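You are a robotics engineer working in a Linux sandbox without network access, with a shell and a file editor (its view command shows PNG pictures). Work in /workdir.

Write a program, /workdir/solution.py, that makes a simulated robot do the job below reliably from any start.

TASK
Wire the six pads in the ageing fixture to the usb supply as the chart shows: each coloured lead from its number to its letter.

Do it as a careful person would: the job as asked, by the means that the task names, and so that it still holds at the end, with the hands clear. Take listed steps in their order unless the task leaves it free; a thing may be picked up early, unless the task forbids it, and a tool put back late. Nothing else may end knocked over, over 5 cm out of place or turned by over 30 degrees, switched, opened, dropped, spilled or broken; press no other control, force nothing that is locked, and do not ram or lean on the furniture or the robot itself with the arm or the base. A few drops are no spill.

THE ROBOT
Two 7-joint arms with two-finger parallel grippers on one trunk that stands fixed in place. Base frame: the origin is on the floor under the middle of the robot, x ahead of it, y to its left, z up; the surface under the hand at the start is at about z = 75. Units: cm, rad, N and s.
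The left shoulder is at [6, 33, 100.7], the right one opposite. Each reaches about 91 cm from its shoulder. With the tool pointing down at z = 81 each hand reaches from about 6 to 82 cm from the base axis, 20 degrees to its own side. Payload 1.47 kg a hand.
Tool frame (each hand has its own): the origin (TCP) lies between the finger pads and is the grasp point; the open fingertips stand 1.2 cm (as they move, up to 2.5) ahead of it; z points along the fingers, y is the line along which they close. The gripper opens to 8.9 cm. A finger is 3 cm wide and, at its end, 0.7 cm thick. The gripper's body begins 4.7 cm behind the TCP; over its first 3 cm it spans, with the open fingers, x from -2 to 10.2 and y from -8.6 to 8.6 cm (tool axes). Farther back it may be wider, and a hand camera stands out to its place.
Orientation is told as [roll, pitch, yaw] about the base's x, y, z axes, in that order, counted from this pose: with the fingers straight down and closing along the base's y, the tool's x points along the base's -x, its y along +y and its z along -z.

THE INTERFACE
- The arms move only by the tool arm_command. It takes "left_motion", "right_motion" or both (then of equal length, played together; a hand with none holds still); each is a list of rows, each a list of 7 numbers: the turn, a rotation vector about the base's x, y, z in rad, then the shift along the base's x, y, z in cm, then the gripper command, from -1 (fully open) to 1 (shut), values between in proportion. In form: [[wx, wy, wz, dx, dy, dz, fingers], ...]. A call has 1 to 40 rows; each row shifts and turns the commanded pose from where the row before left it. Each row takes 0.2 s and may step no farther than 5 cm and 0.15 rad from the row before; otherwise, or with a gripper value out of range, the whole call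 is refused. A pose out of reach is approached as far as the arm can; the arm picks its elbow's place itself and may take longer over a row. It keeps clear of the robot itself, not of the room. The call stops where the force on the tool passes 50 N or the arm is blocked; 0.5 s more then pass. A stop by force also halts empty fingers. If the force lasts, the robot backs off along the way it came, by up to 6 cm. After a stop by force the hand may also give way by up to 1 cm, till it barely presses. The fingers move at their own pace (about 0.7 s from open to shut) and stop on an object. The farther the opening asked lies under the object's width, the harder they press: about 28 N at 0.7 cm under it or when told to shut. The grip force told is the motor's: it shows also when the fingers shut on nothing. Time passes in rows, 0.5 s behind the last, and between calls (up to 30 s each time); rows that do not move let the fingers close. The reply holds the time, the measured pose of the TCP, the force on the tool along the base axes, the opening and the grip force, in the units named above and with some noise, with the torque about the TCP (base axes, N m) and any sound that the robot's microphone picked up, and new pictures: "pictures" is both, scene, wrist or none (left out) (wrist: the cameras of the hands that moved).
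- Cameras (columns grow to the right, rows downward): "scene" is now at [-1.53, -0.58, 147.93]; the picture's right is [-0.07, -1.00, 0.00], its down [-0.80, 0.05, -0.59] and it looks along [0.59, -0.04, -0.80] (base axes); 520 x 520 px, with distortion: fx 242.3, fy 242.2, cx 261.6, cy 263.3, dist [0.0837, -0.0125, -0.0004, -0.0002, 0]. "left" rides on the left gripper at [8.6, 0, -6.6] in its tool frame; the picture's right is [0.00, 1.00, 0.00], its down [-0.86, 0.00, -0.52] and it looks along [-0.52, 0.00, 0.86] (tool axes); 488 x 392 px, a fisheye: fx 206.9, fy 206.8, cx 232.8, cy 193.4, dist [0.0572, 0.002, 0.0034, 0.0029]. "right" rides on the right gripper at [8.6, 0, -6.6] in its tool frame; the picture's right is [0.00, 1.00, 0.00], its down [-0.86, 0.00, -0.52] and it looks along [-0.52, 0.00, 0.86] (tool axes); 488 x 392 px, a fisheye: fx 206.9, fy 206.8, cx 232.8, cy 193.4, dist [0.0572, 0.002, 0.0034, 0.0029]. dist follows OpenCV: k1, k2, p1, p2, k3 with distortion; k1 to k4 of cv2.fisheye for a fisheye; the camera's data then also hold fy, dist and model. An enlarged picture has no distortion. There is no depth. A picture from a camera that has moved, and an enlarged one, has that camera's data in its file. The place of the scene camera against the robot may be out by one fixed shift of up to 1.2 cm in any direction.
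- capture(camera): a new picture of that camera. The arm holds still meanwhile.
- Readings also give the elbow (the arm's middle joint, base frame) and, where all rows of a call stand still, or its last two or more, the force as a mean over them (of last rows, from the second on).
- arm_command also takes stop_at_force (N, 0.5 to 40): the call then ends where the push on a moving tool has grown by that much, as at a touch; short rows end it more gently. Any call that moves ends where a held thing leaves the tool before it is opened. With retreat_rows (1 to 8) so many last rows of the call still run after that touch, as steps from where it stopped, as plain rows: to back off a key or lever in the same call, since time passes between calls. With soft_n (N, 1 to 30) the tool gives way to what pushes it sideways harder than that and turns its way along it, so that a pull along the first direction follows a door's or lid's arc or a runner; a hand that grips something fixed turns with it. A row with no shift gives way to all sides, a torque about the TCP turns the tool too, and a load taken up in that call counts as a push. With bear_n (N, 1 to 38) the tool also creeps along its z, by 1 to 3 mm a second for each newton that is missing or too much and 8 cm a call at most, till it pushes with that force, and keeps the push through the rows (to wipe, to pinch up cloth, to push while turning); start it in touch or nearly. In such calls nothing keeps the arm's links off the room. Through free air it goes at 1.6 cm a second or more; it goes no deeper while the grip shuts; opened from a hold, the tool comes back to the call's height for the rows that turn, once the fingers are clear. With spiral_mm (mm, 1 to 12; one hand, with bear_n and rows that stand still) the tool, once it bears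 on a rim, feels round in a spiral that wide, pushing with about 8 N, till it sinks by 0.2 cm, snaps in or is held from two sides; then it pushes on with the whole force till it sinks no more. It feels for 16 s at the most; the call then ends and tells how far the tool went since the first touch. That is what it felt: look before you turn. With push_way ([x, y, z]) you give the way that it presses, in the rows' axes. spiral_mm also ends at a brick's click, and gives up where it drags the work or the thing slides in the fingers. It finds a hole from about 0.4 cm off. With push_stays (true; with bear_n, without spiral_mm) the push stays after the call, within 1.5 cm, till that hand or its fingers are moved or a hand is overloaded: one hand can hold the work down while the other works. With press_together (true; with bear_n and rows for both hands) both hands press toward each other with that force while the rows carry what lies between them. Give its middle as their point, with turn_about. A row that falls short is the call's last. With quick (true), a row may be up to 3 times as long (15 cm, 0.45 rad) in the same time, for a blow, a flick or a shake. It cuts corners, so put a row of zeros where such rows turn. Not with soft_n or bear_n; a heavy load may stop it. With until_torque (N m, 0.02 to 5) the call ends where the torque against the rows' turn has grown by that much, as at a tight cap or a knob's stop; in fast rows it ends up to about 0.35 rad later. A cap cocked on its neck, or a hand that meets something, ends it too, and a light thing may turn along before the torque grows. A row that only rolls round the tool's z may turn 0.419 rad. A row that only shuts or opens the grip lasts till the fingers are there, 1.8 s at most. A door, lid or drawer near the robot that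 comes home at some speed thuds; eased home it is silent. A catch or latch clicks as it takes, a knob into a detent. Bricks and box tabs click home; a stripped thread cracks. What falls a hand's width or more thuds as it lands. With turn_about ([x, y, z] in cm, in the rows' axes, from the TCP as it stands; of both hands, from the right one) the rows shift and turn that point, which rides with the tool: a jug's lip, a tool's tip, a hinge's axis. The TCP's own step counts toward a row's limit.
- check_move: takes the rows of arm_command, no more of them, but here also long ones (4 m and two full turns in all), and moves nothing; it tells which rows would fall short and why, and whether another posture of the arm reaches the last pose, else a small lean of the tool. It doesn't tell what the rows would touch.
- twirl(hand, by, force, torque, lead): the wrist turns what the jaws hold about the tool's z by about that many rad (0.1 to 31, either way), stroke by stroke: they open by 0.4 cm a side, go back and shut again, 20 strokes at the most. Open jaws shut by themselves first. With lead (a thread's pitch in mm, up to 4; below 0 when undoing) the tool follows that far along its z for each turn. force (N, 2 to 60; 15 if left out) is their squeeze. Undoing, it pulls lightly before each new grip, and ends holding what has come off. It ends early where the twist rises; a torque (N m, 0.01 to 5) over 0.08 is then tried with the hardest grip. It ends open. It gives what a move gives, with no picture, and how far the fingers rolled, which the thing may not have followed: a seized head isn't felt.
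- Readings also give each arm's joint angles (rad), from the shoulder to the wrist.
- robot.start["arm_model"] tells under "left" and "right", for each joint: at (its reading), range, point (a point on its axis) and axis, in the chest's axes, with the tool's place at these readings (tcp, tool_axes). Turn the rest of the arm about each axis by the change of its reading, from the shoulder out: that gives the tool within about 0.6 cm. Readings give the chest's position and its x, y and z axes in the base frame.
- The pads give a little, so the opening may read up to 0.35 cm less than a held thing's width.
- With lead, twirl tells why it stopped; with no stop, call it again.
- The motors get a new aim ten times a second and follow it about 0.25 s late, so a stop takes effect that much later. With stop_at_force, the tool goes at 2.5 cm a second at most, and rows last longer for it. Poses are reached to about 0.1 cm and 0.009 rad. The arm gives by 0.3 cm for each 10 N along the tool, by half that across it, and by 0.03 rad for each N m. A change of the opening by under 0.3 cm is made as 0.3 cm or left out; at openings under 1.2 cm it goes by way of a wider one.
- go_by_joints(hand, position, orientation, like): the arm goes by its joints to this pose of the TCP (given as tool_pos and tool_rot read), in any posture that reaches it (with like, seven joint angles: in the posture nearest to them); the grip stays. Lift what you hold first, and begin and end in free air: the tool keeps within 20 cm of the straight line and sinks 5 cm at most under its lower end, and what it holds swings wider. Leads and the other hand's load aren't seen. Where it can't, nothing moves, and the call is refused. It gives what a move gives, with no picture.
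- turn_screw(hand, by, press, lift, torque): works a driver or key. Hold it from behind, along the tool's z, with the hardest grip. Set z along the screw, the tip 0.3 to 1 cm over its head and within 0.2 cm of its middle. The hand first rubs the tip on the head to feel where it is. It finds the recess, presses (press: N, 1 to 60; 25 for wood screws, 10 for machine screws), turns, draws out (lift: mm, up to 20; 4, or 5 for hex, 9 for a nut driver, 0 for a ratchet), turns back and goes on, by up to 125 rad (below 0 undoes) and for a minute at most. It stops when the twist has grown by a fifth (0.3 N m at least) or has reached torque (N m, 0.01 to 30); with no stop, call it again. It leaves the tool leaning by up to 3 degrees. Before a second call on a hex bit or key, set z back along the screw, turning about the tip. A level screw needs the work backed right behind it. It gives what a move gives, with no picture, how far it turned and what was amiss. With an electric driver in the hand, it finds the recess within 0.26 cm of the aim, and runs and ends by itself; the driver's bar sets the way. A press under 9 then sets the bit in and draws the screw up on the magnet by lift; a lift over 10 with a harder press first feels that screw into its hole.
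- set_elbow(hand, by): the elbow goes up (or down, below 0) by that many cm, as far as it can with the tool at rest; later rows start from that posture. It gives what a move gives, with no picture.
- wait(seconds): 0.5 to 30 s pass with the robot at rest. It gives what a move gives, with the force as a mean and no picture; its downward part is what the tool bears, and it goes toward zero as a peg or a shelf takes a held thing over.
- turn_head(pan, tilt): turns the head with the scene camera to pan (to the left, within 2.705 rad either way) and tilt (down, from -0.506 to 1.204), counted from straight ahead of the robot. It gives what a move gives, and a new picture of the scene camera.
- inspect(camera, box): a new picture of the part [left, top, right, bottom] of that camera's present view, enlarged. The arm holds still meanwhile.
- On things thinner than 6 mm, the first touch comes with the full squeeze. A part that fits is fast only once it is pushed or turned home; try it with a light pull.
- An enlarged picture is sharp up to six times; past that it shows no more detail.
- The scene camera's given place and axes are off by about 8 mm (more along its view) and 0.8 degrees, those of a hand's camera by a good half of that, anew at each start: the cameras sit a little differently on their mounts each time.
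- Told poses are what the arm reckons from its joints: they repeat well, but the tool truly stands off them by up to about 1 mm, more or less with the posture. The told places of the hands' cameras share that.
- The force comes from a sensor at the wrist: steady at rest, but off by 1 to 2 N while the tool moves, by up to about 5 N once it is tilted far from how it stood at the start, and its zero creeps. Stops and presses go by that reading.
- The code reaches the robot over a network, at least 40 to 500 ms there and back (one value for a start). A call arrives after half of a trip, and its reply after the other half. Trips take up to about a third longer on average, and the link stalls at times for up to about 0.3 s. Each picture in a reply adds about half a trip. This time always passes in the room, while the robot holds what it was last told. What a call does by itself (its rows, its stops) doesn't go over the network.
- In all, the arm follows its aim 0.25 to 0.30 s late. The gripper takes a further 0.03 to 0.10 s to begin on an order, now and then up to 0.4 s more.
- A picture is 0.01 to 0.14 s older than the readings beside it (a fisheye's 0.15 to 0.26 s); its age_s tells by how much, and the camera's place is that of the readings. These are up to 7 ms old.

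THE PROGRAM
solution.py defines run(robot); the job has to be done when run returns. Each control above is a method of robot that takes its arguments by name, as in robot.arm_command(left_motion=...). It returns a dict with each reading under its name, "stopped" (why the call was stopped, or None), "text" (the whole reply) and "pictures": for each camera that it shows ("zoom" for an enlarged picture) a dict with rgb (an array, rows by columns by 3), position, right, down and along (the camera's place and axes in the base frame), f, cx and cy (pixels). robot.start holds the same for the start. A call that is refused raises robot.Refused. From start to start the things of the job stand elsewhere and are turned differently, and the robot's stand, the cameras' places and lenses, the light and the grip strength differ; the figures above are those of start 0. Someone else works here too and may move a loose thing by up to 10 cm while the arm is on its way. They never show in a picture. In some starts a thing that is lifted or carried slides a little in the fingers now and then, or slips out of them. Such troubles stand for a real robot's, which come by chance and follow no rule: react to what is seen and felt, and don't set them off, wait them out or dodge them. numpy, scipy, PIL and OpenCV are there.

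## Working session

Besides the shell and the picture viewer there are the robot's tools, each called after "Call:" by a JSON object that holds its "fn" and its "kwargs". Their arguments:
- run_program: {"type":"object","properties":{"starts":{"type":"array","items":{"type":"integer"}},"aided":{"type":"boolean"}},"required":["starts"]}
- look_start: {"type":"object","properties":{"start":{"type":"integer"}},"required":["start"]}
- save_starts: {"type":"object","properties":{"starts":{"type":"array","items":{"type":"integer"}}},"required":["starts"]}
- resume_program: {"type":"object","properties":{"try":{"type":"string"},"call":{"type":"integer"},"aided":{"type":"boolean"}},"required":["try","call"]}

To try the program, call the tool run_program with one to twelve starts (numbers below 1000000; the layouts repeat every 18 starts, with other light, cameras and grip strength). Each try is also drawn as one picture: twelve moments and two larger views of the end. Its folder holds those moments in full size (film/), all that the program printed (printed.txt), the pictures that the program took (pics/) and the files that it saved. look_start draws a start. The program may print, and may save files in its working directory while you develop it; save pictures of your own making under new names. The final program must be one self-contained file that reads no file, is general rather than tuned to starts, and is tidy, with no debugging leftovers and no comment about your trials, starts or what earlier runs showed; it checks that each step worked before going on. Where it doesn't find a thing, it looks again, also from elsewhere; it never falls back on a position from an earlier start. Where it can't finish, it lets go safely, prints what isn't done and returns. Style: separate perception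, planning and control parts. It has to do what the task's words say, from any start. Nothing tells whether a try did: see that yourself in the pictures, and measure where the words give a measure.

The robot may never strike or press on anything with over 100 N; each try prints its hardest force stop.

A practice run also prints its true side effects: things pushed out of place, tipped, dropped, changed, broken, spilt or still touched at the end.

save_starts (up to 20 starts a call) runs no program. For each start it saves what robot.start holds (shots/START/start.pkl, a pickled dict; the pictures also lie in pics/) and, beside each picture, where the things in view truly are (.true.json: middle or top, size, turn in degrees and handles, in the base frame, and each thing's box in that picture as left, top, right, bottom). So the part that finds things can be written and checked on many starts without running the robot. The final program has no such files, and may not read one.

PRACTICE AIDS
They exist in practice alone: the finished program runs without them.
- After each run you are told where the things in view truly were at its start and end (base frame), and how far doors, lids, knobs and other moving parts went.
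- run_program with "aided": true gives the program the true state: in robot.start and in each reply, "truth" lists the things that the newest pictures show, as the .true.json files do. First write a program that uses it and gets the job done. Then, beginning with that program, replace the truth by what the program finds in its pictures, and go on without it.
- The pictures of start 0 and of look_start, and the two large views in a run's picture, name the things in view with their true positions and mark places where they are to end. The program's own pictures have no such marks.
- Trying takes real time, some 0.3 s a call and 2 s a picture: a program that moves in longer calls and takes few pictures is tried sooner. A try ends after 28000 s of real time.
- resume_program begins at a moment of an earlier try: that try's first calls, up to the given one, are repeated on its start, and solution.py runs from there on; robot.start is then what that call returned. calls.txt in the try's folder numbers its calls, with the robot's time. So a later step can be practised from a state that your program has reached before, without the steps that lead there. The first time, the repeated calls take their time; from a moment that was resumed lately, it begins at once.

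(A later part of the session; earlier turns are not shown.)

```bash
cd /workdir && cat src/30_plugs.py src/35_held.py
```

```text
# =============================================================================
# Perception: the leads on the table
# =============================================================================

@dataclass
class Plug:
    """A loose plug: the middle of its body and the way its tip points."""
    colour: str
    kind: Kind
    centre: np.ndarray
    yaw: float
    on_edge: bool = False
    score: float = 0.0

    @property
    def end(self):
        return self.colour, self.kind

    @property
    def height(self):
        return self.parts()[0][3]

    @property
    def fit(self):
        """The score for each cm^2 of the body: about 1.3 for a plug in plain view."""
        return self.score / (self.kind.length * self.kind.width)

    def tail(self):
        """Where the cord leaves the sleeve."""
        return self.centre - (self.kind.length / 2 + self.kind.sleeve) * heading(self.yaw)

    def parts(self):
        """Body, tip and sleeve, each as (middle along the plug, length, width, height)."""
        k, order = self.kind, -1 if self.on_edge else 1
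        return ((0.0, k.length, *(k.width, k.height)[::order]),
                ((k.length + k.tip_length) / 2, k.tip_length, *(k.tip_width, k.tip_height)[::order]),
                (-k.length / 2 - k.sleeve, 2 * k.sleeve, 1.2 * CORD, 1.2 * CORD))


def ramp(values, middle, width):
    return np.clip((values - middle) / width + 0.5, 0, 1)


def is_mat(hue, saturation):
    return (hue > 140) & (hue < 200) & (saturation > 0.35)


def levelled(view):
    """The picture, with its exposure evened out by the green mat."""
    rgb = view.rgb.astype(np.float32) / 255
    hue, saturation, value = cv2.split(cv2.cvtColor(rgb, cv2.COLOR_RGB2HSV))
    mat = is_mat(hue, saturation) & (value > 0.15)
    return rgb * np.float32(0.6 / np.percentile(value[mat], 60) if mat.any() else 1)


def colour_shares(rgb, step):
    """How far each cell of a map shows each lead's colour, bare metal and the mat."""
    hue, saturation, value = cv2.split(cv2.cvtColor(rgb, cv2.COLOR_RGB2HSV))
    vivid = ramp(saturation * value, 0.085, 0.04) * ramp(saturation, 0.36, 0.16)
    bands = {"red": (-40, 12), "orange": (12, 36), "yellow": (36, 110), "mat": (110, 203), "blue": (203, 320)}
    hue = (hue + 40) % 360 - 40
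    shares = {name: vivid * ((hue >= low) & (hue < high)) for name, (low, high) in bands.items()}
    size = (int(4.0 / step),) * 2
    ground = (cv2.blur(value * shares["mat"], size) + 0.01) / (cv2.blur(shares["mat"], size) + 0.02)
    dark = 1 - ramp(value / ground, 0.58, 0.16)
    neutral = 1 - vivid + shares["mat"] * dark
    shares["mat"] *= 1 - dark
    shares["white"] = neutral * ramp(value, 0.55, 0.15)
    fringes = cv2.dilate(shares["red"] + shares["orange"], np.ones((int(0.4 / step) | 1,) * 2, np.uint8))
    shares["black"] = (neutral - shares["white"]) * (1 - ramp(value / ground, 0.66, 0.16)) * (1 - fringes)
    shares["metal"] = neutral - shares["white"] - shares["black"]
    return shares


class TableMap:
    """The table from above, out of pictures taken from one place; rows run along x."""

    def __init__(self, views, panels, centre, size, step):
        self.eye, self.step = views[0].position, step
        level = np.array([centre[0], centre[1], TABLE_Z + WIDE.height / 2])
        self.points = patch(level, across(0.0), heading(0.0), size[1], size[0], step)
        rgb = np.zeros(self.points.shape, np.float32)
        seen = np.zeros(rgb.shape[:2], bool)
        for view in views:
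            inside = view.shows(self.points)
            rgb[inside] = view.sample(self.points, levelled(view))[inside]
            seen |= inside
        self.rgb = rgb #DBG
        shares = colour_shares(rgb, step)
        span = int(4.5 / step) | 1
        mat = np.pad(np.uint8(shares["mat"] > 0.5), span)
        table = cv2.morphologyEx(mat, cv2.MORPH_CLOSE, np.ones((span, span), np.uint8))[span:-span, span:-span] > 0
        self.table = table & seen & ((self.points - panels[0].centre) @ heading(panels[0].yaw) < -0.3)
        self.shares = {name: np.float32(share * self.table) for name, share in shares.items()}
        self.seam = np.zeros_like(self.shares["mat"])

    def at(self, image, points):
        """An image laid out like the map, at the points."""
        cells = (np.asarray(points)[..., :2] - self.points[0, 0, :2]) / self.step
        return ndimage.map_coordinates(image, np.moveaxis(cells, -1, 0), order=1)

    def on_level(self, points, z):
        """Where the eye's lines of sight through the points are at that height."""
        return self.eye + (points - self.eye) * (self.eye[2] - z) / (self.eye[2] - points[..., 2:])

    def blurred(self, image, width):
        return cv2.GaussianBlur(np.float32(image), (0, 0), width / self.step)

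    def margin(self):
        """A map of how far from the table's edge each cell is."""
        return ndimage.distance_transform_edt(np.pad(self.table, 1))[1:-1, 1:-1] * self.step

    def clutter(self):
        """A map of all that lies on the mat."""
        return np.float32(self.table - self.shares["mat"])

    def area(self, image, centre, yaw, length, width):
        """The cm^2 that an image fills of a rectangle."""
        return 0.01 * self.at(image, patch(centre, heading(yaw), across(yaw), length, width, 0.1)).sum()

    def find_seam(self, yaw):
        """The joint between two mats, a dark line longer than any lead, as (normal, offset); or None."""
        dark, lines = self.on_level(self.points[self.shares["black"] > 0.5], TABLE_Z), []
        for normal in map(heading, yaw + np.linspace(-0.02, 0.02, 41)):
            counts, edges = np.histogram(dark @ normal, np.arange(0, 100, 0.05))
            counts = np.convolve(counts, np.ones(4), "same")
            lines.append((counts.max(), normal, edges[counts.argmax()]))
        count, normal, offset = max(lines, key=lambda line: line[0])
        return (normal, offset) if count * self.step ** 2 > 0.12 * LEAD_LENGTH else None

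    def erase_seam(self, normal, offset):
        """Counts the seam as mat, except where something black lies across it."""
        near = np.abs(self.on_level(self.points, TABLE_Z) @ normal - offset) < 0.4
        thick = cv2.morphologyEx(self.shares["black"], cv2.MORPH_OPEN, np.ones((int(0.6 / self.step) | 1, 1), np.uint8))
        self.seam = near * (self.shares["black"] - thick)
        self.shares["black"] -= self.seam
        self.shares["mat"] += self.seam

    def window(self, centre, radius):
        low, high = ((centre[:2] + side * radius - self.points[0, 0, :2]) / self.step for side in (-1, 1))
        return tuple(slice(max(int(a), 0), max(int(b) + 1, 0)) for a, b in zip(low, high))

    def outlines(self, plug, points, margin=0.0):
        """How far each of the plug's parts hides the points from the eye."""
        axes = np.array([heading(plug.yaw), across(plug.yaw)])
        sight = plug.centre - self.eye
        slope = np.append(axes @ sight / -sight[2], 0.0)
        normal = np.array([-slope[1], slope[0]]) / (np.linalg.norm(slope) + 1e-9)
        u, v = np.moveaxis((points - plug.centre) @ axes.T, -1, 0)
        found = []
        for middle, length, width, height in plug.parts():
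            outside = np.maximum.reduce([
                np.abs(u - middle) - (length + height * abs(slope[0])) / 2,
                np.abs(v) - (width + height * abs(slope[1])) / 2,
                np.abs((u - middle) * normal[0] + v * normal[1]) - np.abs(normal) @ [length, width] / 2])
            found.append(np.float32(1 - ramp(outside, margin, 2 * self.step)))
        return found[0], found[1] * (1 - found[0]), found[2] * (1 - found[0])

    def evidence(self, colour, where):
        """How much each cell of a window speaks for a plug's body, tip and sleeve."""
        own, mat = self.shares[colour][where], self.shares["mat"][where] + ~self.table[where]
        neutral = sum(self.shares[name][where] for name in ("white", "black", "metal"))
        opposite = {"white": self.shares["black"][where], "black": self.shares["white"][where]}.get(colour, neutral)
        return own - mat - 0.5 * opposite, 0.6 * (neutral - mat) - 0.3 * own, 1.5 * own - mat

    def cover(self, plug, colour):
        """The cm^2 of the plug's body on which a cord of that colour lies."""
        where = self.window(plug.centre, 3.0)
        return (self.outlines(plug, self.points[where], -0.2)[0] * self.shares[colour][where]).sum() * self.step ** 2

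    def fit_plug(self, colour, kind, near):
        """The plug of that colour and kind that best fits the map near a point, flat or on its edge."""
        flat = self.fit_shape(Plug(colour, kind, near, 0.0))
        if flat.fit > 0.95:
            return flat
        on_edge = self.fit_shape(Plug(colour, kind, near, 0.0, True))
        return on_edge if on_edge.score > flat.score + 0.6 else flat

    def fit_shape(self, model):
        """The model plug, shifted and turned to where it fits the map best."""
        colour, near = model.colour, model.centre
        where = self.window(near, 4.6)
        points, evidence = self.points[where], self.evidence(colour, where)
        skip = max(int(0.15 / self.step), 1)
        coarse = [np.ascontiguousarray(layer[::skip, ::skip], np.float32) for layer in evidence]
        grid = patch(near, across(0.0), heading(0.0), 6.2, 6.2, self.step * skip)
        if np.any(np.less(coarse[0].shape, grid.shape[:2])):
            return model
        guesses = []
        for yaw in np.radians(np.arange(0, 360, 10)):
            masks = self.outlines(replace(model, yaw=yaw), grid)
            scores = sum(cv2.matchTemplate(layer, mask, cv2.TM_CCORR) for layer, mask in zip(coarse, masks))
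            row, column = np.unravel_index(scores.argmax(), scores.shape)
            guesses.append((scores.max(), *(points[row * skip, column * skip] + near - grid[0, 0])[:2], yaw))
        guess = np.array(max(guesses)[1:])

        def posed(x, score=0.0):
            centre = np.array([x[0], x[1], TABLE_Z + model.kind.height / 2])
            return replace(model, centre=centre, yaw=wrap(x[2]), score=score)

        close = sum(self.outlines(posed(guess), points, 0.5)) > 0
        points, evidence = points[close], [layer[close] for layer in evidence]

        def misfit(x):
            return -sum(mask @ layer for mask, layer in zip(self.outlines(posed(x), points), evidence)) * self.step ** 2

        result = minimize(misfit, guess, method="Nelder-Mead", options={
            "initial_simplex": np.vstack([guess, guess + 0.08 * np.eye(3)]), "xatol": 0.005, "fatol": 0.01})
        return posed(result.x, -result.fun)

    def plugs(self, colour, kinds, tried=()):
        """The loose plugs of a colour, one of each kind at the most; each vain try at a place casts doubt on it."""
        def belief(plug):
            doubt = 0.15 * min(sum(np.linalg.norm(place - plug.centre) < 1.2 for place in tried), 4)
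            return plug.score * (plug.fit > 0.5 + doubt) * (1 - doubt) if plug.fit < 1.9 else 0.0

        thick = self.blurred(self.shares[colour], 0.55)
        spots = []
        while kinds and len(spots) < len(kinds) + 4 and thick.max() > 0.4:
            near = self.points[np.unravel_index(thick.argmax(), thick.shape)]
            spots.append([self.fit_plug(colour, kind, near) for kind in kinds])
            where = self.window(near, 5.0)
            taken = self.outlines(max(spots[-1], key=lambda plug: plug.score), self.points[where], 0.5)[0]
            thick[where] *= (taken == 0) & (np.linalg.norm(self.points[where] - near, axis=-1) > 1.0)
        options = [[None] + [spot[i] for spot in spots if belief(spot[i]) > 0] for i in range(len(kinds))]
        choices = [[plug for plug in choice if plug] for choice in product(*options)]
        return max((plugs for plugs in choices
                    if all(np.linalg.norm(a.centre - b.centre) > 1.2 for a, b in combinations(plugs, 2))),
                   key=lambda plugs: sum(map(belief, plugs)))

    def trace_cord(self, plug, length):
        """Points along a plug's cord, half a cm apart; it is followed under other cords too."""
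        own, mat = self.shares[plug.colour], self.shares["mat"] - self.seam + ~self.table
        gain = self.blurred(1.3 * own - 0.8 * mat - 0.2, 0.08)
        turns = np.linspace(-0.66, 0.66, 13)
        paths = self.on_level(plug.tail(), self.points[0, 0, 2])[None, None]
        yaws, scores, setbacks, best = np.array([plug.yaw + np.pi]), np.zeros(1), np.zeros(1), (0.0, paths[0])
        for _ in range(int(2 * length)):
            parents = np.repeat(np.arange(len(paths)), len(turns))
            yaws = (yaws[:, None] + turns).ravel()
            steps = 0.5 * np.column_stack([np.cos(yaws), np.sin(yaws), 0 * yaws])
            ends = paths[parents, -1] + steps
            gains = (self.at(gain, ends) + self.at(gain, ends - steps / 2)) / 2 - np.tile(1.5 * turns ** 2, len(paths))
            scores, setbacks = scores[parents] + gains, np.maximum(setbacks[parents] - gains, 0)
            order = np.argsort(-scores)
            order = order[setbacks[order] < 4.0]
            if not len(order):
                break
            cells = np.round(np.column_stack([ends[:, :2] / 0.25, yaws / 0.25]))[order] @ [1e6, 1e3, 1]
            kept = order[np.sort(np.unique(cells, return_index=True)[1])[:200]]
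            paths = np.concatenate([paths[parents[kept]], ends[kept, None]], axis=1)
            yaws, scores, setbacks = yaws[kept], scores[kept], setbacks[kept]
            best = max(best, (scores[0], paths[0]), key=lambda option: option[0])
        path = best[1]
        again = np.tril(np.linalg.norm(path[:, None] - path, axis=-1) < 0.33, -4).any(1)
        retraced = np.flatnonzero(np.convolve(again, np.ones(5))[4:] == 5)
        return path[:retraced[0]] if len(retraced) else path

    def lies_over(self, colour, cord):
        """The cm of a traced cord that a lead of that colour hides."""
        return 0.125 * self.at(self.shares[colour], np.linspace(cord[:-1], cord[1:], 4, endpoint=False)).sum()

    def lost_plug(self, twin):
        """A stand-in for a plug that doesn't show, past the end of what shows of the twin's cord; or None."""
        cord = self.trace_cord(twin, LEAD_LENGTH + 8.0)
        if len(cord) < 16:
            return None
        yaw = np.arctan2(*(cord[-1] - cord[-4])[1::-1])
        return Plug(twin.colour, twin.kind.other, cord[-1] + 3.0 * heading(yaw), yaw)


def bridged(share, gap):
    """The cords in a map, with straight breaks of up to gap cells filled in."""
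    cords = cv2.morphologyEx(np.uint8(share > 0.5), cv2.MORPH_OPEN, np.ones((3, 3), np.uint8))
    half, filled = int(gap / 2), []
    for yaw in np.radians(np.arange(0, 180, 15)):
        line, end = np.zeros((2 * half + 1,) * 2, np.uint8), np.int32(half * heading(yaw)[:2])
        cv2.line(line, half + end, half - end, 1)
        filled.append(cv2.morphologyEx(cords, cv2.MORPH_CLOSE, line | line[::-1, ::-1]))
    return np.max(filled, axis=0)


class Surroundings:
    """What lies on and round a plug and would be in the fingers' way."""

    def __init__(self, table, plug):
        self.table, self.plug = table, plug
        where = table.window(plug.centre, 9.0)
        points = table.points[where]
        own = sum(table.outlines(plug, points, 0.2))
        for point in table.trace_cord(plug, 6.0):
            own += np.linalg.norm(points - point, axis=-1) < 0.45
        self.clutter = table.clutter()
        self.clutter[where] *= own < 0.5
        disc = cv2.getStructuringElement(cv2.MORPH_ELLIPSE, (int(0.75 / table.step) | 1,) * 2)
        self.bulk = cv2.morphologyEx(self.clutter, cv2.MORPH_OPEN, disc)
        self.cover = np.zeros_like(self.clutter)
        where = table.window(plug.centre, 5.0)
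        hidden = bridged(table.shares[plug.colour][where] * self.clutter[where], 4.0 / table.step)
        others = sum(table.shares[name][where] for name in COLOURS if name != plug.colour)
        self.cover[where] = table.outlines(plug, table.points[where], -0.2)[0] * np.maximum(others, hidden)
        self.clutter += self.cover

    def crossings(self):
        """Whether a cord lies on the plug's body, and whether one lies on or right by its tip."""
        plug, kind = self.plug, self.plug.kind
        end = plug.centre + (kind.length / 2 + kind.tip_length / 2) * heading(plug.yaw)
        return (self.areas(plug.centre, plug.yaw, kind.length, kind.width)[2] > 0.1,
                self.areas(end, plug.yaw, kind.tip_length, kind.width + 1.5)[0] > 0.25)

    def areas(self, centre, yaw, length, width):
        """The cm^2 of cords, of thicker things, and of cords on top of the plug, in a rectangle."""
        return [self.table.area(layer, centre, yaw, length, width) for layer in (self.clutter, self.bulk, self.cover)]




# =============================================================================
# Perception: a plug between the fingers
# =============================================================================

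def span_across(kind, roll):
    """The opening of fingers that hold a plug which is rolled that far about its length."""
    return kind.width * np.abs(np.cos(roll)) + kind.height * np.abs(np.sin(roll))


def edge_field(rgb):
    """Edges as complex numbers: their strength (0 to 1) at twice the angle of their normal."""
    level = cv2.GaussianBlur(np.sqrt(rgb.astype(np.float32) / 255), (0, 0), 1.2)
    slopes = np.gradient(level, axis=1) + 1j * np.gradient(level, axis=0)
    field = (slopes ** 2).mean(-1)
    field = ndimage.gaussian_filter(field / (np.abs(field) + 0.012 ** 2), 1.5)
    return [np.float32(field.real), np.float32(field.imag)]


def cross_edges(middle, size, eye):
    """The edges round a box's two ends that an eye sees; the box lies along x."""
    for end, axis, side in product((-1, 1), (1, 2), (-1, 1)):
        corner = np.array([end, 0.0, 0.0]) + side * np.eye(3)[axis]
        if np.any(corner * (eye - middle) > np.array(size) / 2):
            yield [middle + (corner + way * np.eye(3)[3 - axis]) * size / 2 for way in (-1, 1)]


def held_roll(view, pose, held, opening):
    """How far a held plug is rolled about its length against the tool."""
    kind, flipped = held.plug.kind, held.flipped
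    axes, step = pose.axes(), 0.03
    middle = pose.position + axes @ held.centre
    sight = (middle - view.position) / np.linalg.norm(middle - view.position)
    frame = np.array([axes[:, 1], np.cross(sight, axes[:, 1])])
    field = edge_field(view.sample(patch(middle, *frame, 78 * step, 210 * step, step)))
    body = np.array([kind.length, kind.width, kind.height]) - 0.1
    tip = np.array([-(kind.length + kind.tip_length) / 2, 0, 0]), (kind.tip_length, kind.tip_width, kind.tip_height)

    def fit(roll):
        turn = axes @ Rotation.from_euler("zx", [np.pi * flipped, roll]).as_matrix()
        eye, model = (view.position - middle) @ turn, np.zeros((160, 70, 2), np.float32)

        def cells(points):
            seen = view.on_plane(view.project(middle + np.array(points) @ turn.T), middle, sight)
            return np.int32(16 * ((seen - middle) @ frame.T / step + [34.5, 79.5]))

        for part in [tip, (np.zeros(3), body)][::-1 if flipped else 1]:
            cv2.fillConvexPoly(model, cv2.convexHull(cells(box_corners(*part))), (0, 0), shift=4)
            for start, end in map(cells, cross_edges(*part, eye)):
                angle = 2 * np.arctan2(*(end - start)[::-1])
                weight = -1 / max(abs(np.cos(angle / 2)), abs(np.sin(angle / 2)))
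                cv2.line(model, start, end, (weight * np.cos(angle), weight * np.sin(angle)), shift=4)
        scores = sum(cv2.matchTemplate(field[k], model[..., k].copy(), cv2.TM_CCORR) for k in (0, 1))
        if DRAW is not None: DRAW[roll] = (model, np.unravel_index(scores.argmax(), scores.shape), view.sample(patch(middle, *frame, 78 * step, 210 * step, step)), scores.max() * step) #DBG
        return scores.max() * step - 0.3 * np.abs(model).max(-1).sum() * step - ((span_across(kind, roll) + 0.025 - opening) / 0.1) ** 2

    sizes = np.radians(np.arange(0, 53, 2) if opening > kind.width else np.arange(52, 91, 2))
    return max((*sizes, *-sizes), key=fit)
DRAW = None #DBG
```

```bash
cd /workdir && cat src/10_camera.py src/50_control.py src/60_survey.py dbg.py
```

```text
"""Wires six pads to a USB supply as the chart on the bench shows.

Perception finds the socket rows, the chart and the plugs in the pictures.
Planning picks the next plug, the hand and the grip.  Control moves the arms.
Units: cm, rad, N; everything is in the robot's base frame unless noted.
"""
import re
from collections import defaultdict
from dataclasses import dataclass, replace
from itertools import combinations, permutations, product

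import cv2
import numpy as np
from scipy import ndimage
from scipy.optimize import least_squares, linear_sum_assignment, minimize
from scipy.spatial.transform import Rotation

# =============================================================================
# Sizes of the parts and of the robot
# =============================================================================

TABLE_Z = 75.0
SOCKET_HEIGHT = 4.2       # middle of a socket over the table
SOCKET_PITCH = 4.5
LABEL_HEIGHT = 1.9        # middle of a label over its socket
BOX_WIDTH, BOX_DEPTH, BOX_HEIGHT = 28.0, 11.0, 8.0
CORD, LEAD_LENGTH = 0.36, 52.0
COLOURS = ("red", "orange", "yellow", "blue", "white", "black")

FINGERTIP = 2.55          # ahead of the TCP at small openings
FINGER_WIDTH, FINGER_THICKNESS = 3.0, 0.45
FULL_OPENING = 8.9
CAMERA_MOUNT = np.array([8.6, 0.0, -6.6])
SIDE = {"left": 1, "right": -1}
UP = np.array([0.0, 0.0, 1.0])


@dataclass(frozen=True)
class Kind:
    """Shape of a plug: its body, the metal tip ahead of it, the sleeve behind it."""
    name: str
    length: float
    width: float
    height: float
    tip_length: float
    tip_width: float
    tip_height: float
    sleeve: float = 0.8

    @property
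    def other(self):
        """The kind of plug at the lead's other end."""
        return SMALL if self is WIDE else WIDE

    def is_gripped(self, opening):
        """Whether fingers at this opening may hold the body, and nothing else, at any roll."""
        return self.height - 0.14 < opening < np.hypot(self.width, self.height) + 0.08


WIDE = Kind("wide", 2.8, 1.6, 0.9, 1.05, 1.2, 0.45)
SMALL = Kind("small", 2.5, 1.3, 0.8, 0.7, 0.84, 0.26)


# =============================================================================
# Geometry
# =============================================================================

def heading(yaw):
    return np.array([np.cos(yaw), np.sin(yaw), 0.0])


def across(yaw):
    """The level unit vector to the left of a heading."""
    return np.array([-np.sin(yaw), np.cos(yaw), 0.0])


def wrap(angle):
    return (angle + np.pi) % (2 * np.pi) - np.pi


def tool_axes(roll=0.0, pitch=0.0, yaw=0.0):
    """The tool's axes (columns) for an orientation as the robot tells it."""
    return Rotation.from_euler("xyz", [roll, pitch, yaw]).as_matrix() @ np.diag([-1.0, 1.0, -1.0])


class View:
    """A picture and its camera; error is the camera's (turn, shift) off its told pose."""

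    def __init__(self, picture, error=np.zeros(6)):
        self.picture = picture
        self.rgb = picture["rgb"]
        u, _, vt = np.linalg.svd(np.array([picture[k] for k in ("right", "down", "along")], float))
        told = u @ vt
        self.axes = Rotation.from_rotvec(error[:3]).as_matrix().T @ told
        self.position = np.asarray(picture["position"], float) + error[3:] @ told
        self.focal = np.array([picture["f"], picture.get("fy", picture["f"])], float)
        self.centre = np.array([picture["cx"], picture["cy"]], float)
        self.model = picture.get("model")
        self.dist = np.asarray(picture.get("dist", ()), float)

    def _stretch(self, r2):
        """The lens's radial stretch."""
        k = self.dist if self.model == "fisheye" else self.dist[[0, 1, 4]]
        return 1 + sum(c * r2 ** (i + 1) for i, c in enumerate(k))

    def project(self, points):
        c = (np.asarray(points, float) - self.position) @ self.axes.T
        if self.model == "fisheye":
            r = np.hypot(c[..., :1], c[..., 1:2]) + 1e-12
            xy = c[..., :2] / r * np.arctan2(r, c[..., 2:])
        else:
            xy = c[..., :2] / np.maximum(c[..., 2:], 1e-3)
        if self.model:
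            xy = xy * self._stretch(np.minimum((xy ** 2).sum(-1, keepdims=True), 3.0))
        return xy * self.focal + self.centre

    def rays(self, pixels):
        seen = xy = (np.asarray(pixels, float) - self.centre) / self.focal
        for _ in range(15 if self.model else 0):
            xy = seen / self._stretch((xy ** 2).sum(-1, keepdims=True))
        r = np.hypot(xy[..., :1], xy[..., 1:]) + 1e-12
        angle = r if self.model == "fisheye" else np.arctan(r)
        return np.concatenate([xy / r * np.sin(angle), np.cos(angle)], -1) @ self.axes

    def on_plane(self, pixels, point, normal=UP):
        rays = self.rays(pixels)
        return self.position + rays * ((point - self.position) @ normal / (rays @ normal))[..., None]

    def shows(self, points, margin=2):
        pixels = self.project(points)
        size = np.array(self.rgb.shape[1::-1])
        return ((pixels >= margin) & (pixels <= size - 1 - margin)).all(-1)

    def above(self, point):
        """This view, cut off at the picture row in which a point is."""
        self.rgb = self.rgb[:int(self.project(point)[1])]
        return self

    def sample(self, points, image=None):
        """The picture (or an image laid out like it) at a 2-D array of points."""
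        pixels = self.project(points).astype(np.float32)
        return cv2.remap(self.rgb if image is None else image, pixels[..., 0], pixels[..., 1],
                         cv2.INTER_LINEAR, borderMode=cv2.BORDER_REPLICATE)


def box_corners(centre, size):
    return np.array([centre + np.array(size) * [x, y, z] / 2 for x in (-1, 1) for y in (-1, 1) for z in (-1, 1)])


def patch(centre, right, down, width, height, step):
    """A grid of points on a plane, laid out like a picture."""
    u = np.arange(-width / 2 + step / 2, width / 2, step)
    v = np.arange(-height / 2 + step / 2, height / 2, step)
    return centre + u[None, :, None] * right + v[:, None, None] * down


# =============================================================================
# Control
# =============================================================================

STIFFNESS = np.array([[25.0, 0.0, -9.5], [0.0, 13.0, 0.0], [-9.5, 0.0, 17.0]])   # N/cm: outward, sideways, up


class Rig:
    """The robot with its last readings and the errors of its cameras."""

    def __init__(self, robot):
        self.robot = robot
        self.readings = dict(robot.start)
        self.errors = {camera: np.zeros(6) for camera in ("scene", "left", "right")}
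        self.sounds = []
        self.lenses = dict(robot.start["pictures"])
        self.arms = {hand: Arm(self, hand) for hand in SIDE}

    def call(self, control, **arguments):
        reply = getattr(self.robot, control)(**arguments)
        self.readings.update(reply)
        self.sounds += re.findall(r"heard: (.*)", reply["text"])
        if re.findall(r"heard: (?!snap)", reply["text"]) or reply.get("stopped") and not arguments.get("stop_at_force"): log('  !!', reply.get('time'), control, re.findall(r"heard: (.*)", reply["text"]), reply.get("stopped")) #DBG
        return reply

    def heard(self, sound):
        """How often that sound came since it was last asked about."""
        count = sum(heard.count(sound) for heard in self.sounds)
        self.sounds = [heard.replace(sound, "") for heard in self.sounds]
        return count

    def park(self):
        for arm in self.arms.values():
            arm.park()

    def capture(self, camera):
        return View(self.call("capture", camera=camera)["pictures"][camera], self.errors[camera])

    def wide_view(self, camera):
        """The camera as it stands now, without a new picture."""
        lens = self.lenses[camera]
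        if camera in self.arms:
            pose = self.arms[camera].pose
            right, down, along = np.array([[0, 1, 0], [-0.855, 0, -0.518], [-0.518, 0, 0.855]]) @ pose.axes().T
            lens = {**lens, "right": right, "down": down, "along": along,
                    "position": pose.position + pose.axes() @ CAMERA_MOUNT}
        return View(lens, self.errors[camera])

    def enlarge(self, camera, points):
        """An enlarged picture that takes in the points."""
        wide = self.wide_view(camera)
        pixels = wide.project(np.reshape(points, (-1, 3)))
        size = np.array(wide.rgb.shape[1::-1])
        half = np.clip(np.ptp(pixels, axis=0).max() / 2, size.max() / 13, size.min() / 2 - 1)
        middle = np.clip((pixels.min(0) + pixels.max(0)) / 2, half, size - 1 - half)
        box = [int(v) for v in (*(middle - half), *(middle + half))]
        return View(self.call("inspect", camera=camera, box=box)["pictures"]["zoom"], self.errors[camera])


class Arm:
    """Moves one hand through poses and works its fingers."""

    REST_JOINTS = (0.6, -1.12, -0.75, 2.3, -0.67, 1.77, -2.78)

    def __init__(self, rig, hand):
        self.rig, self.hand = rig, hand
        self.fingers = -1.0
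        self.rest = Pose(np.array([28.0, 52.0 * SIDE[hand], 105.0]), 0.3 * SIDE[hand])

    def reading(self, name):
        return np.array(self.rig.readings[f"{self.hand}_{name}"], float)

    @property
    def pose(self):
        position, (roll, pitch, yaw) = self.reading("tool_pos"), self.reading("tool_rot")
        about = bearing(self.hand, position) + SIDE[self.hand] * (np.pi + self.reading("joint angles")[6])
        return Pose(position, about + wrap(yaw - about), pitch, roll)

    def rows(self, poses, step):
        """Rows from the present pose through the given ones."""
        rows, last = [], self.pose
        for pose in poses:
            start, change = last.vector(), pose.vector() - last.vector()
            count = int(max(np.linalg.norm(change[:3]) / step, np.abs(change[3:]).sum() / 0.145)) + 1
            for i in range(count):
                before, after = (tool_axes(*(start + change * k / count)[3:]) for k in (i, i + 1))
                turn = Rotation.from_matrix(after @ before.T).as_rotvec()
                rows.append([*turn.tolist(), *(change[:3] / count).tolist(), self.fingers])
            last = pose
        return rows

    def still(self, count):
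        return [[0.0] * 6 + [self.fingers]] * count

    def play(self, rows, **options):
        """Plays rows, up to the first stop; returns the last reply."""
        for first in range(0, len(rows), 40):
            reply = self.rig.call("arm_command", **{f"{self.hand}_motion": rows[first:first + 40]}, **options)
            if reply["stopped"]:
                break
        return reply

    def move(self, *poses, step=4.5, settle=0, **options):
        """Goes through the poses; tells whether the hand got to the last one."""
        reply = self.play(self.rows(poses, step) + self.still(settle), **options)
        miss = self.pose.vector() - poses[-1].vector()
        return not reply["stopped"] and np.linalg.norm(miss[:3]) < 0.6 and np.abs(miss[3:]).max() < 0.05

    def settle(self, pose):
        """Goes to a pose close by, as exactly as the arm can."""
        for _ in range(4):
            self.move(pose, step=1.0, settle=1)
            if np.abs(self.pose.position - pose.position).max() < 0.05:
                break

    def feel(self, way, force, step=0.1):
        """Creeps along a way till the push has grown by the force; tells whether it did."""
        count = int(np.linalg.norm(way) / step) + 1
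        rows = [[0.0, 0.0, 0.0, *(way / count).tolist(), self.fingers]] * count
        return bool(self.play(rows + self.still(1), stop_at_force=force)["stopped"])

    def press(self, force, shift=0.0):
        """Shifts the arm's aim, and further by as much as adds that force against something firm."""
        yaw = bearing(self.hand, self.pose.position)
        axes = np.array([heading(yaw), across(yaw), UP])
        shift = shift + np.linalg.solve(STIFFNESS, axes @ force) @ axes
        count = int(np.linalg.norm(shift) / 0.35) + 1
        self.play([[0.0, 0.0, 0.0, *(shift / count).tolist(), self.fingers]] * count + self.still(2))

    def rock(self, turn, point):
        """Turns the tool a little about a point, which is given in the tool frame."""
        rows = [[*(turn / 5).tolist(), 0.0, 0.0, 0.0, self.fingers]] * 5
        self.play(rows + self.still(2), turn_about=(self.pose.axes() @ point).tolist())

    @property
    def force(self):
        return self.reading("wrist_force")

    @property
    def opening(self):
        return float(self.reading("gripper_width"))

    def set_opening(self, width):
        """Sets the opening that the next rows ask for."""
        self.fingers = float(np.clip(1 - 2 * width / FULL_OPENING, -1, 1))

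    def grip(self, width):
        self.set_opening(width)
        self.play(self.still(1))

    def park(self):
        """Takes the hand to its place of rest, straight up first so that a loop of cord slips off it."""
        pose = self.pose
        if np.linalg.norm(pose.position - self.rest.position) > 1 and (pose.position[2] < 100 or abs(pose.yaw) < np.pi):
            self.move(replace(pose, position=pose.position * [1, 1, 0] + self.rest.position[2] * UP), self.rest)
        if np.abs(self.reading("joint angles") - self.REST_JOINTS).max() > 0.6:
            self.rig.call("go_by_joints", hand=self.hand, position=self.rest.position.tolist(),
                          orientation=[0.0, 0.0, self.rest.yaw], like=list(self.REST_JOINTS))


class Unfinished(Exception):
    """The job can't go on."""


def survey_panels(rig):
    """Finds the supply and the fixture with the head camera; also gives its close views of them."""
    for x, y in ((68, -5), (58, 5), (76, -15), (62, 20), (62, -30), (50, -5)):
        wide = rig.enlarge("scene", box_corners(np.array([x, y, 82.0]), (30, 90, 14)))
        panels = find_panels(wide)
        if len(panels) == 2:
            return panels, wide
    raise Unfinished("the supply and the fixture were not found")


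def survey_chart(rig, panels, wide):
    """For each colour and kind of plug, the index of its socket."""
    middle = (panels[0].centre + panels[1].centre) / 2
    for attempt in range(6):
        views = [rig.enlarge("scene", box_corners(panel.centre, (4, 30, 8))) for panel in panels]
        bars = find_bars(wide.rgb)
        if bars is not None:
            ends = wide.position + 100 * wide.rays(bars.reshape(-1, 2))
            close = rig.enlarge("scene", ends.mean(0) + (ends - ends.mean(0)) * (2.1 + 0.15 * attempt))
            chart = read_chart(close.rgb)
            if chart:
                orders = [match_signs([signs[k] for signs in chart.values()], read_labels(views[k], panels[k]))
                          for k in (0, 1)]
                if all(order is not None for order in orders):
                    return {(colour, kind): int(index) for kind, order in zip((WIDE, SMALL), orders)
                            for colour, index in zip(chart, order)}, views
        wide = rig.enlarge("scene", box_corners(middle + [20, 0, 15], (20, 60 + 10 * attempt, 30)))
    raise Unfinished("the chart could not be read")


def calibration_poses(hand, panel, further):
    """Poses from which a hand's camera sees a panel from different sides."""
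    side = SIDE[hand]
    for back, aside, up, yaw, pitch, roll in ((11, 2, 10, 0.15, -0.35, 0.0), (7, -5, 6, 0.15, 0.0, 0.0),
                                             (8, 0, 8, 0.5, -0.1, -0.4), (9, -3, 8, 0.3, -0.1, 0.4),
                                             (10, 0, 7, 0.9, 0.0, 0.0), (13, 4, 8, 1.6, 0.0, 0.0)):
        position = panel.centre - (back + further) * heading(panel.yaw) + side * aside * across(panel.yaw) + up * UP
        yield Pose(position, panel.yaw + side * yaw, pitch, side * roll)


def measure_panels(rig, panels, further):
    """The panels and the cameras' errors as the hands' cameras have them; None if the views disagree."""
    def sight(index, panel, reach):
        found = [(hand, picture, index, find_slots(View(picture, errors[hand]), panel, reach))
                 for hand, picture in shots]
        return [sighting for sighting in found if len(sighting[3]) >= 2]

    spacing = np.linalg.norm(panels[0].centre - panels[1].centre)
    panels, errors, shots = list(panels), rig.errors, []
    for hand, arm in rig.arms.items():
        own = max((0, 1), key=lambda index: panels[index].centre[1] * SIDE[hand])
        views = []
        for pose in calibration_poses(hand, panels[own], further):
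            arm.move(pose, settle=1)
            views.append(rig.capture(hand))
        arm.park()
        panels[own] = find_again(views[0], panels[own])
        shots += [(hand, view.picture) for view in views]
    for reach in (1.8, 0.8, 0.5):
        if reach == 0.5:
            panels = [max(panel.with_neighbours(), key=lambda row: sum(len(s[3]) for s in sight(0, row, reach)))
                      for panel in panels]
        sightings = [sight(index, panel, reach) for index, panel in enumerate(panels)]
        if min(map(len, sightings)) < 2:
            return None
        panels, errors, misfit = adjust(sum(sightings, []), panels, errors, (0.015, 0.7), True)
    log([len(s[3]) for s in sum(sightings, [])], [[*p.centre.round(2).tolist(), round(p.yaw, 3)] for p in panels], '%.3f' % misfit, spacing) #DBG
    if misfit > 0.1 or abs(np.linalg.norm(panels[0].centre - panels[1].centre) - spacing) > 2.0:
        return None
    return panels, errors


def calibrate(rig, panels, head_views):
    """Measures the panels with the hands' cameras, and each camera's error by them."""
    head_sightings = [("scene", view.picture, index, find_slots(view, panels[index], 1.0))
                      for index, view in enumerate(head_views)]
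    for further in (0.0, 1.5, 3.0):
        measured = measure_panels(rig, panels, further)
        if measured:
            _, rig.errors, _ = adjust(head_sightings, *measured, (0.015, 0.9), False)
            log([len(s[3]) for s in head_sightings], {k: v.round(4).tolist() for k, v in rig.errors.items()}, _) #DBG
            return measured[0]
    raise Unfinished("the sockets could not be measured")
_LOG=[]
TIME_CAP=2200
import pickle
_KEPT=[]
def keep(view,**k):
    n=sum(l[:1].isdigit() and ' seated ' in l for l in _LOG)-1; _KEPT.append(n); pickle.dump(dict(picture=view.picture,**k),open('hand%02d_%d.pkl'%(n,_KEPT.count(n)),'wb'))
def log(*a):
    _LOG.append(' '.join(str(x) for x in a)); open('log.txt','w').write('\n'.join(_LOG)+'\n')
def describe(g):
    if isinstance(g,Plug): return '%s %s (%.1f %.1f) %.0fdeg s%.2f%s'%(g.kind.name,g.colour,*g.centre[:2],np.degrees(g.yaw),g.fit,'E'*g.on_edge)
    if isinstance(g,Sweep): return describe(g.plug)+' | %s SWEEP %s %s cost%.1f'%(g.hand[0],g.pose.vector().round(1),g.way.round(1),g.cost)
    if isinstance(g,Pull): return describe(g.plug)+' | %s PULL at(%.0f,%.0f) by(%.0f,%.0f) cost%.1f'%(g.hand[0],*g.pose.position[:2],*(g.goal.position-g.pose.position)[:2],g.cost)
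    return describe(g.plug)+' | %s %s%s off%.1f in%.0f yaw%.0f lean%.2f esc%.1f cost%.1f entry%s'%(g.hand[0],'direct' if g.purpose==SEAT else g.purpose.upper(),'',(g.pose.position-g.plug.centre)@heading(g.plug.yaw),g.entry@heading(g.plug.yaw),np.degrees(g.pose.yaw),g.pose.roll,np.linalg.norm(g.escape),g.cost,'' if g.landing is None else g.hover().offset(g.landing.position)[:2].round(1))
def show(arm, tag=''):
    r=arm.rig.readings
    log(tag, '%.0fs'%r['time'], arm.pose.vector().round(2).tolist(), 'F', arm.reading('wrist_force').tolist(), 'w', arm.opening, arm.reading('grip_force'), (r['stopped'] or '')[:50])
def finish(job):
    print('seated',len(job.bench.seated),'actions',sum(not l.startswith(' ') and '|' in l for l in _LOG),'probes',sum(l.startswith('  probe') for l in _LOG),'pops',sum(l.startswith('  !!') and 'pop' in l for l in _LOG))
```

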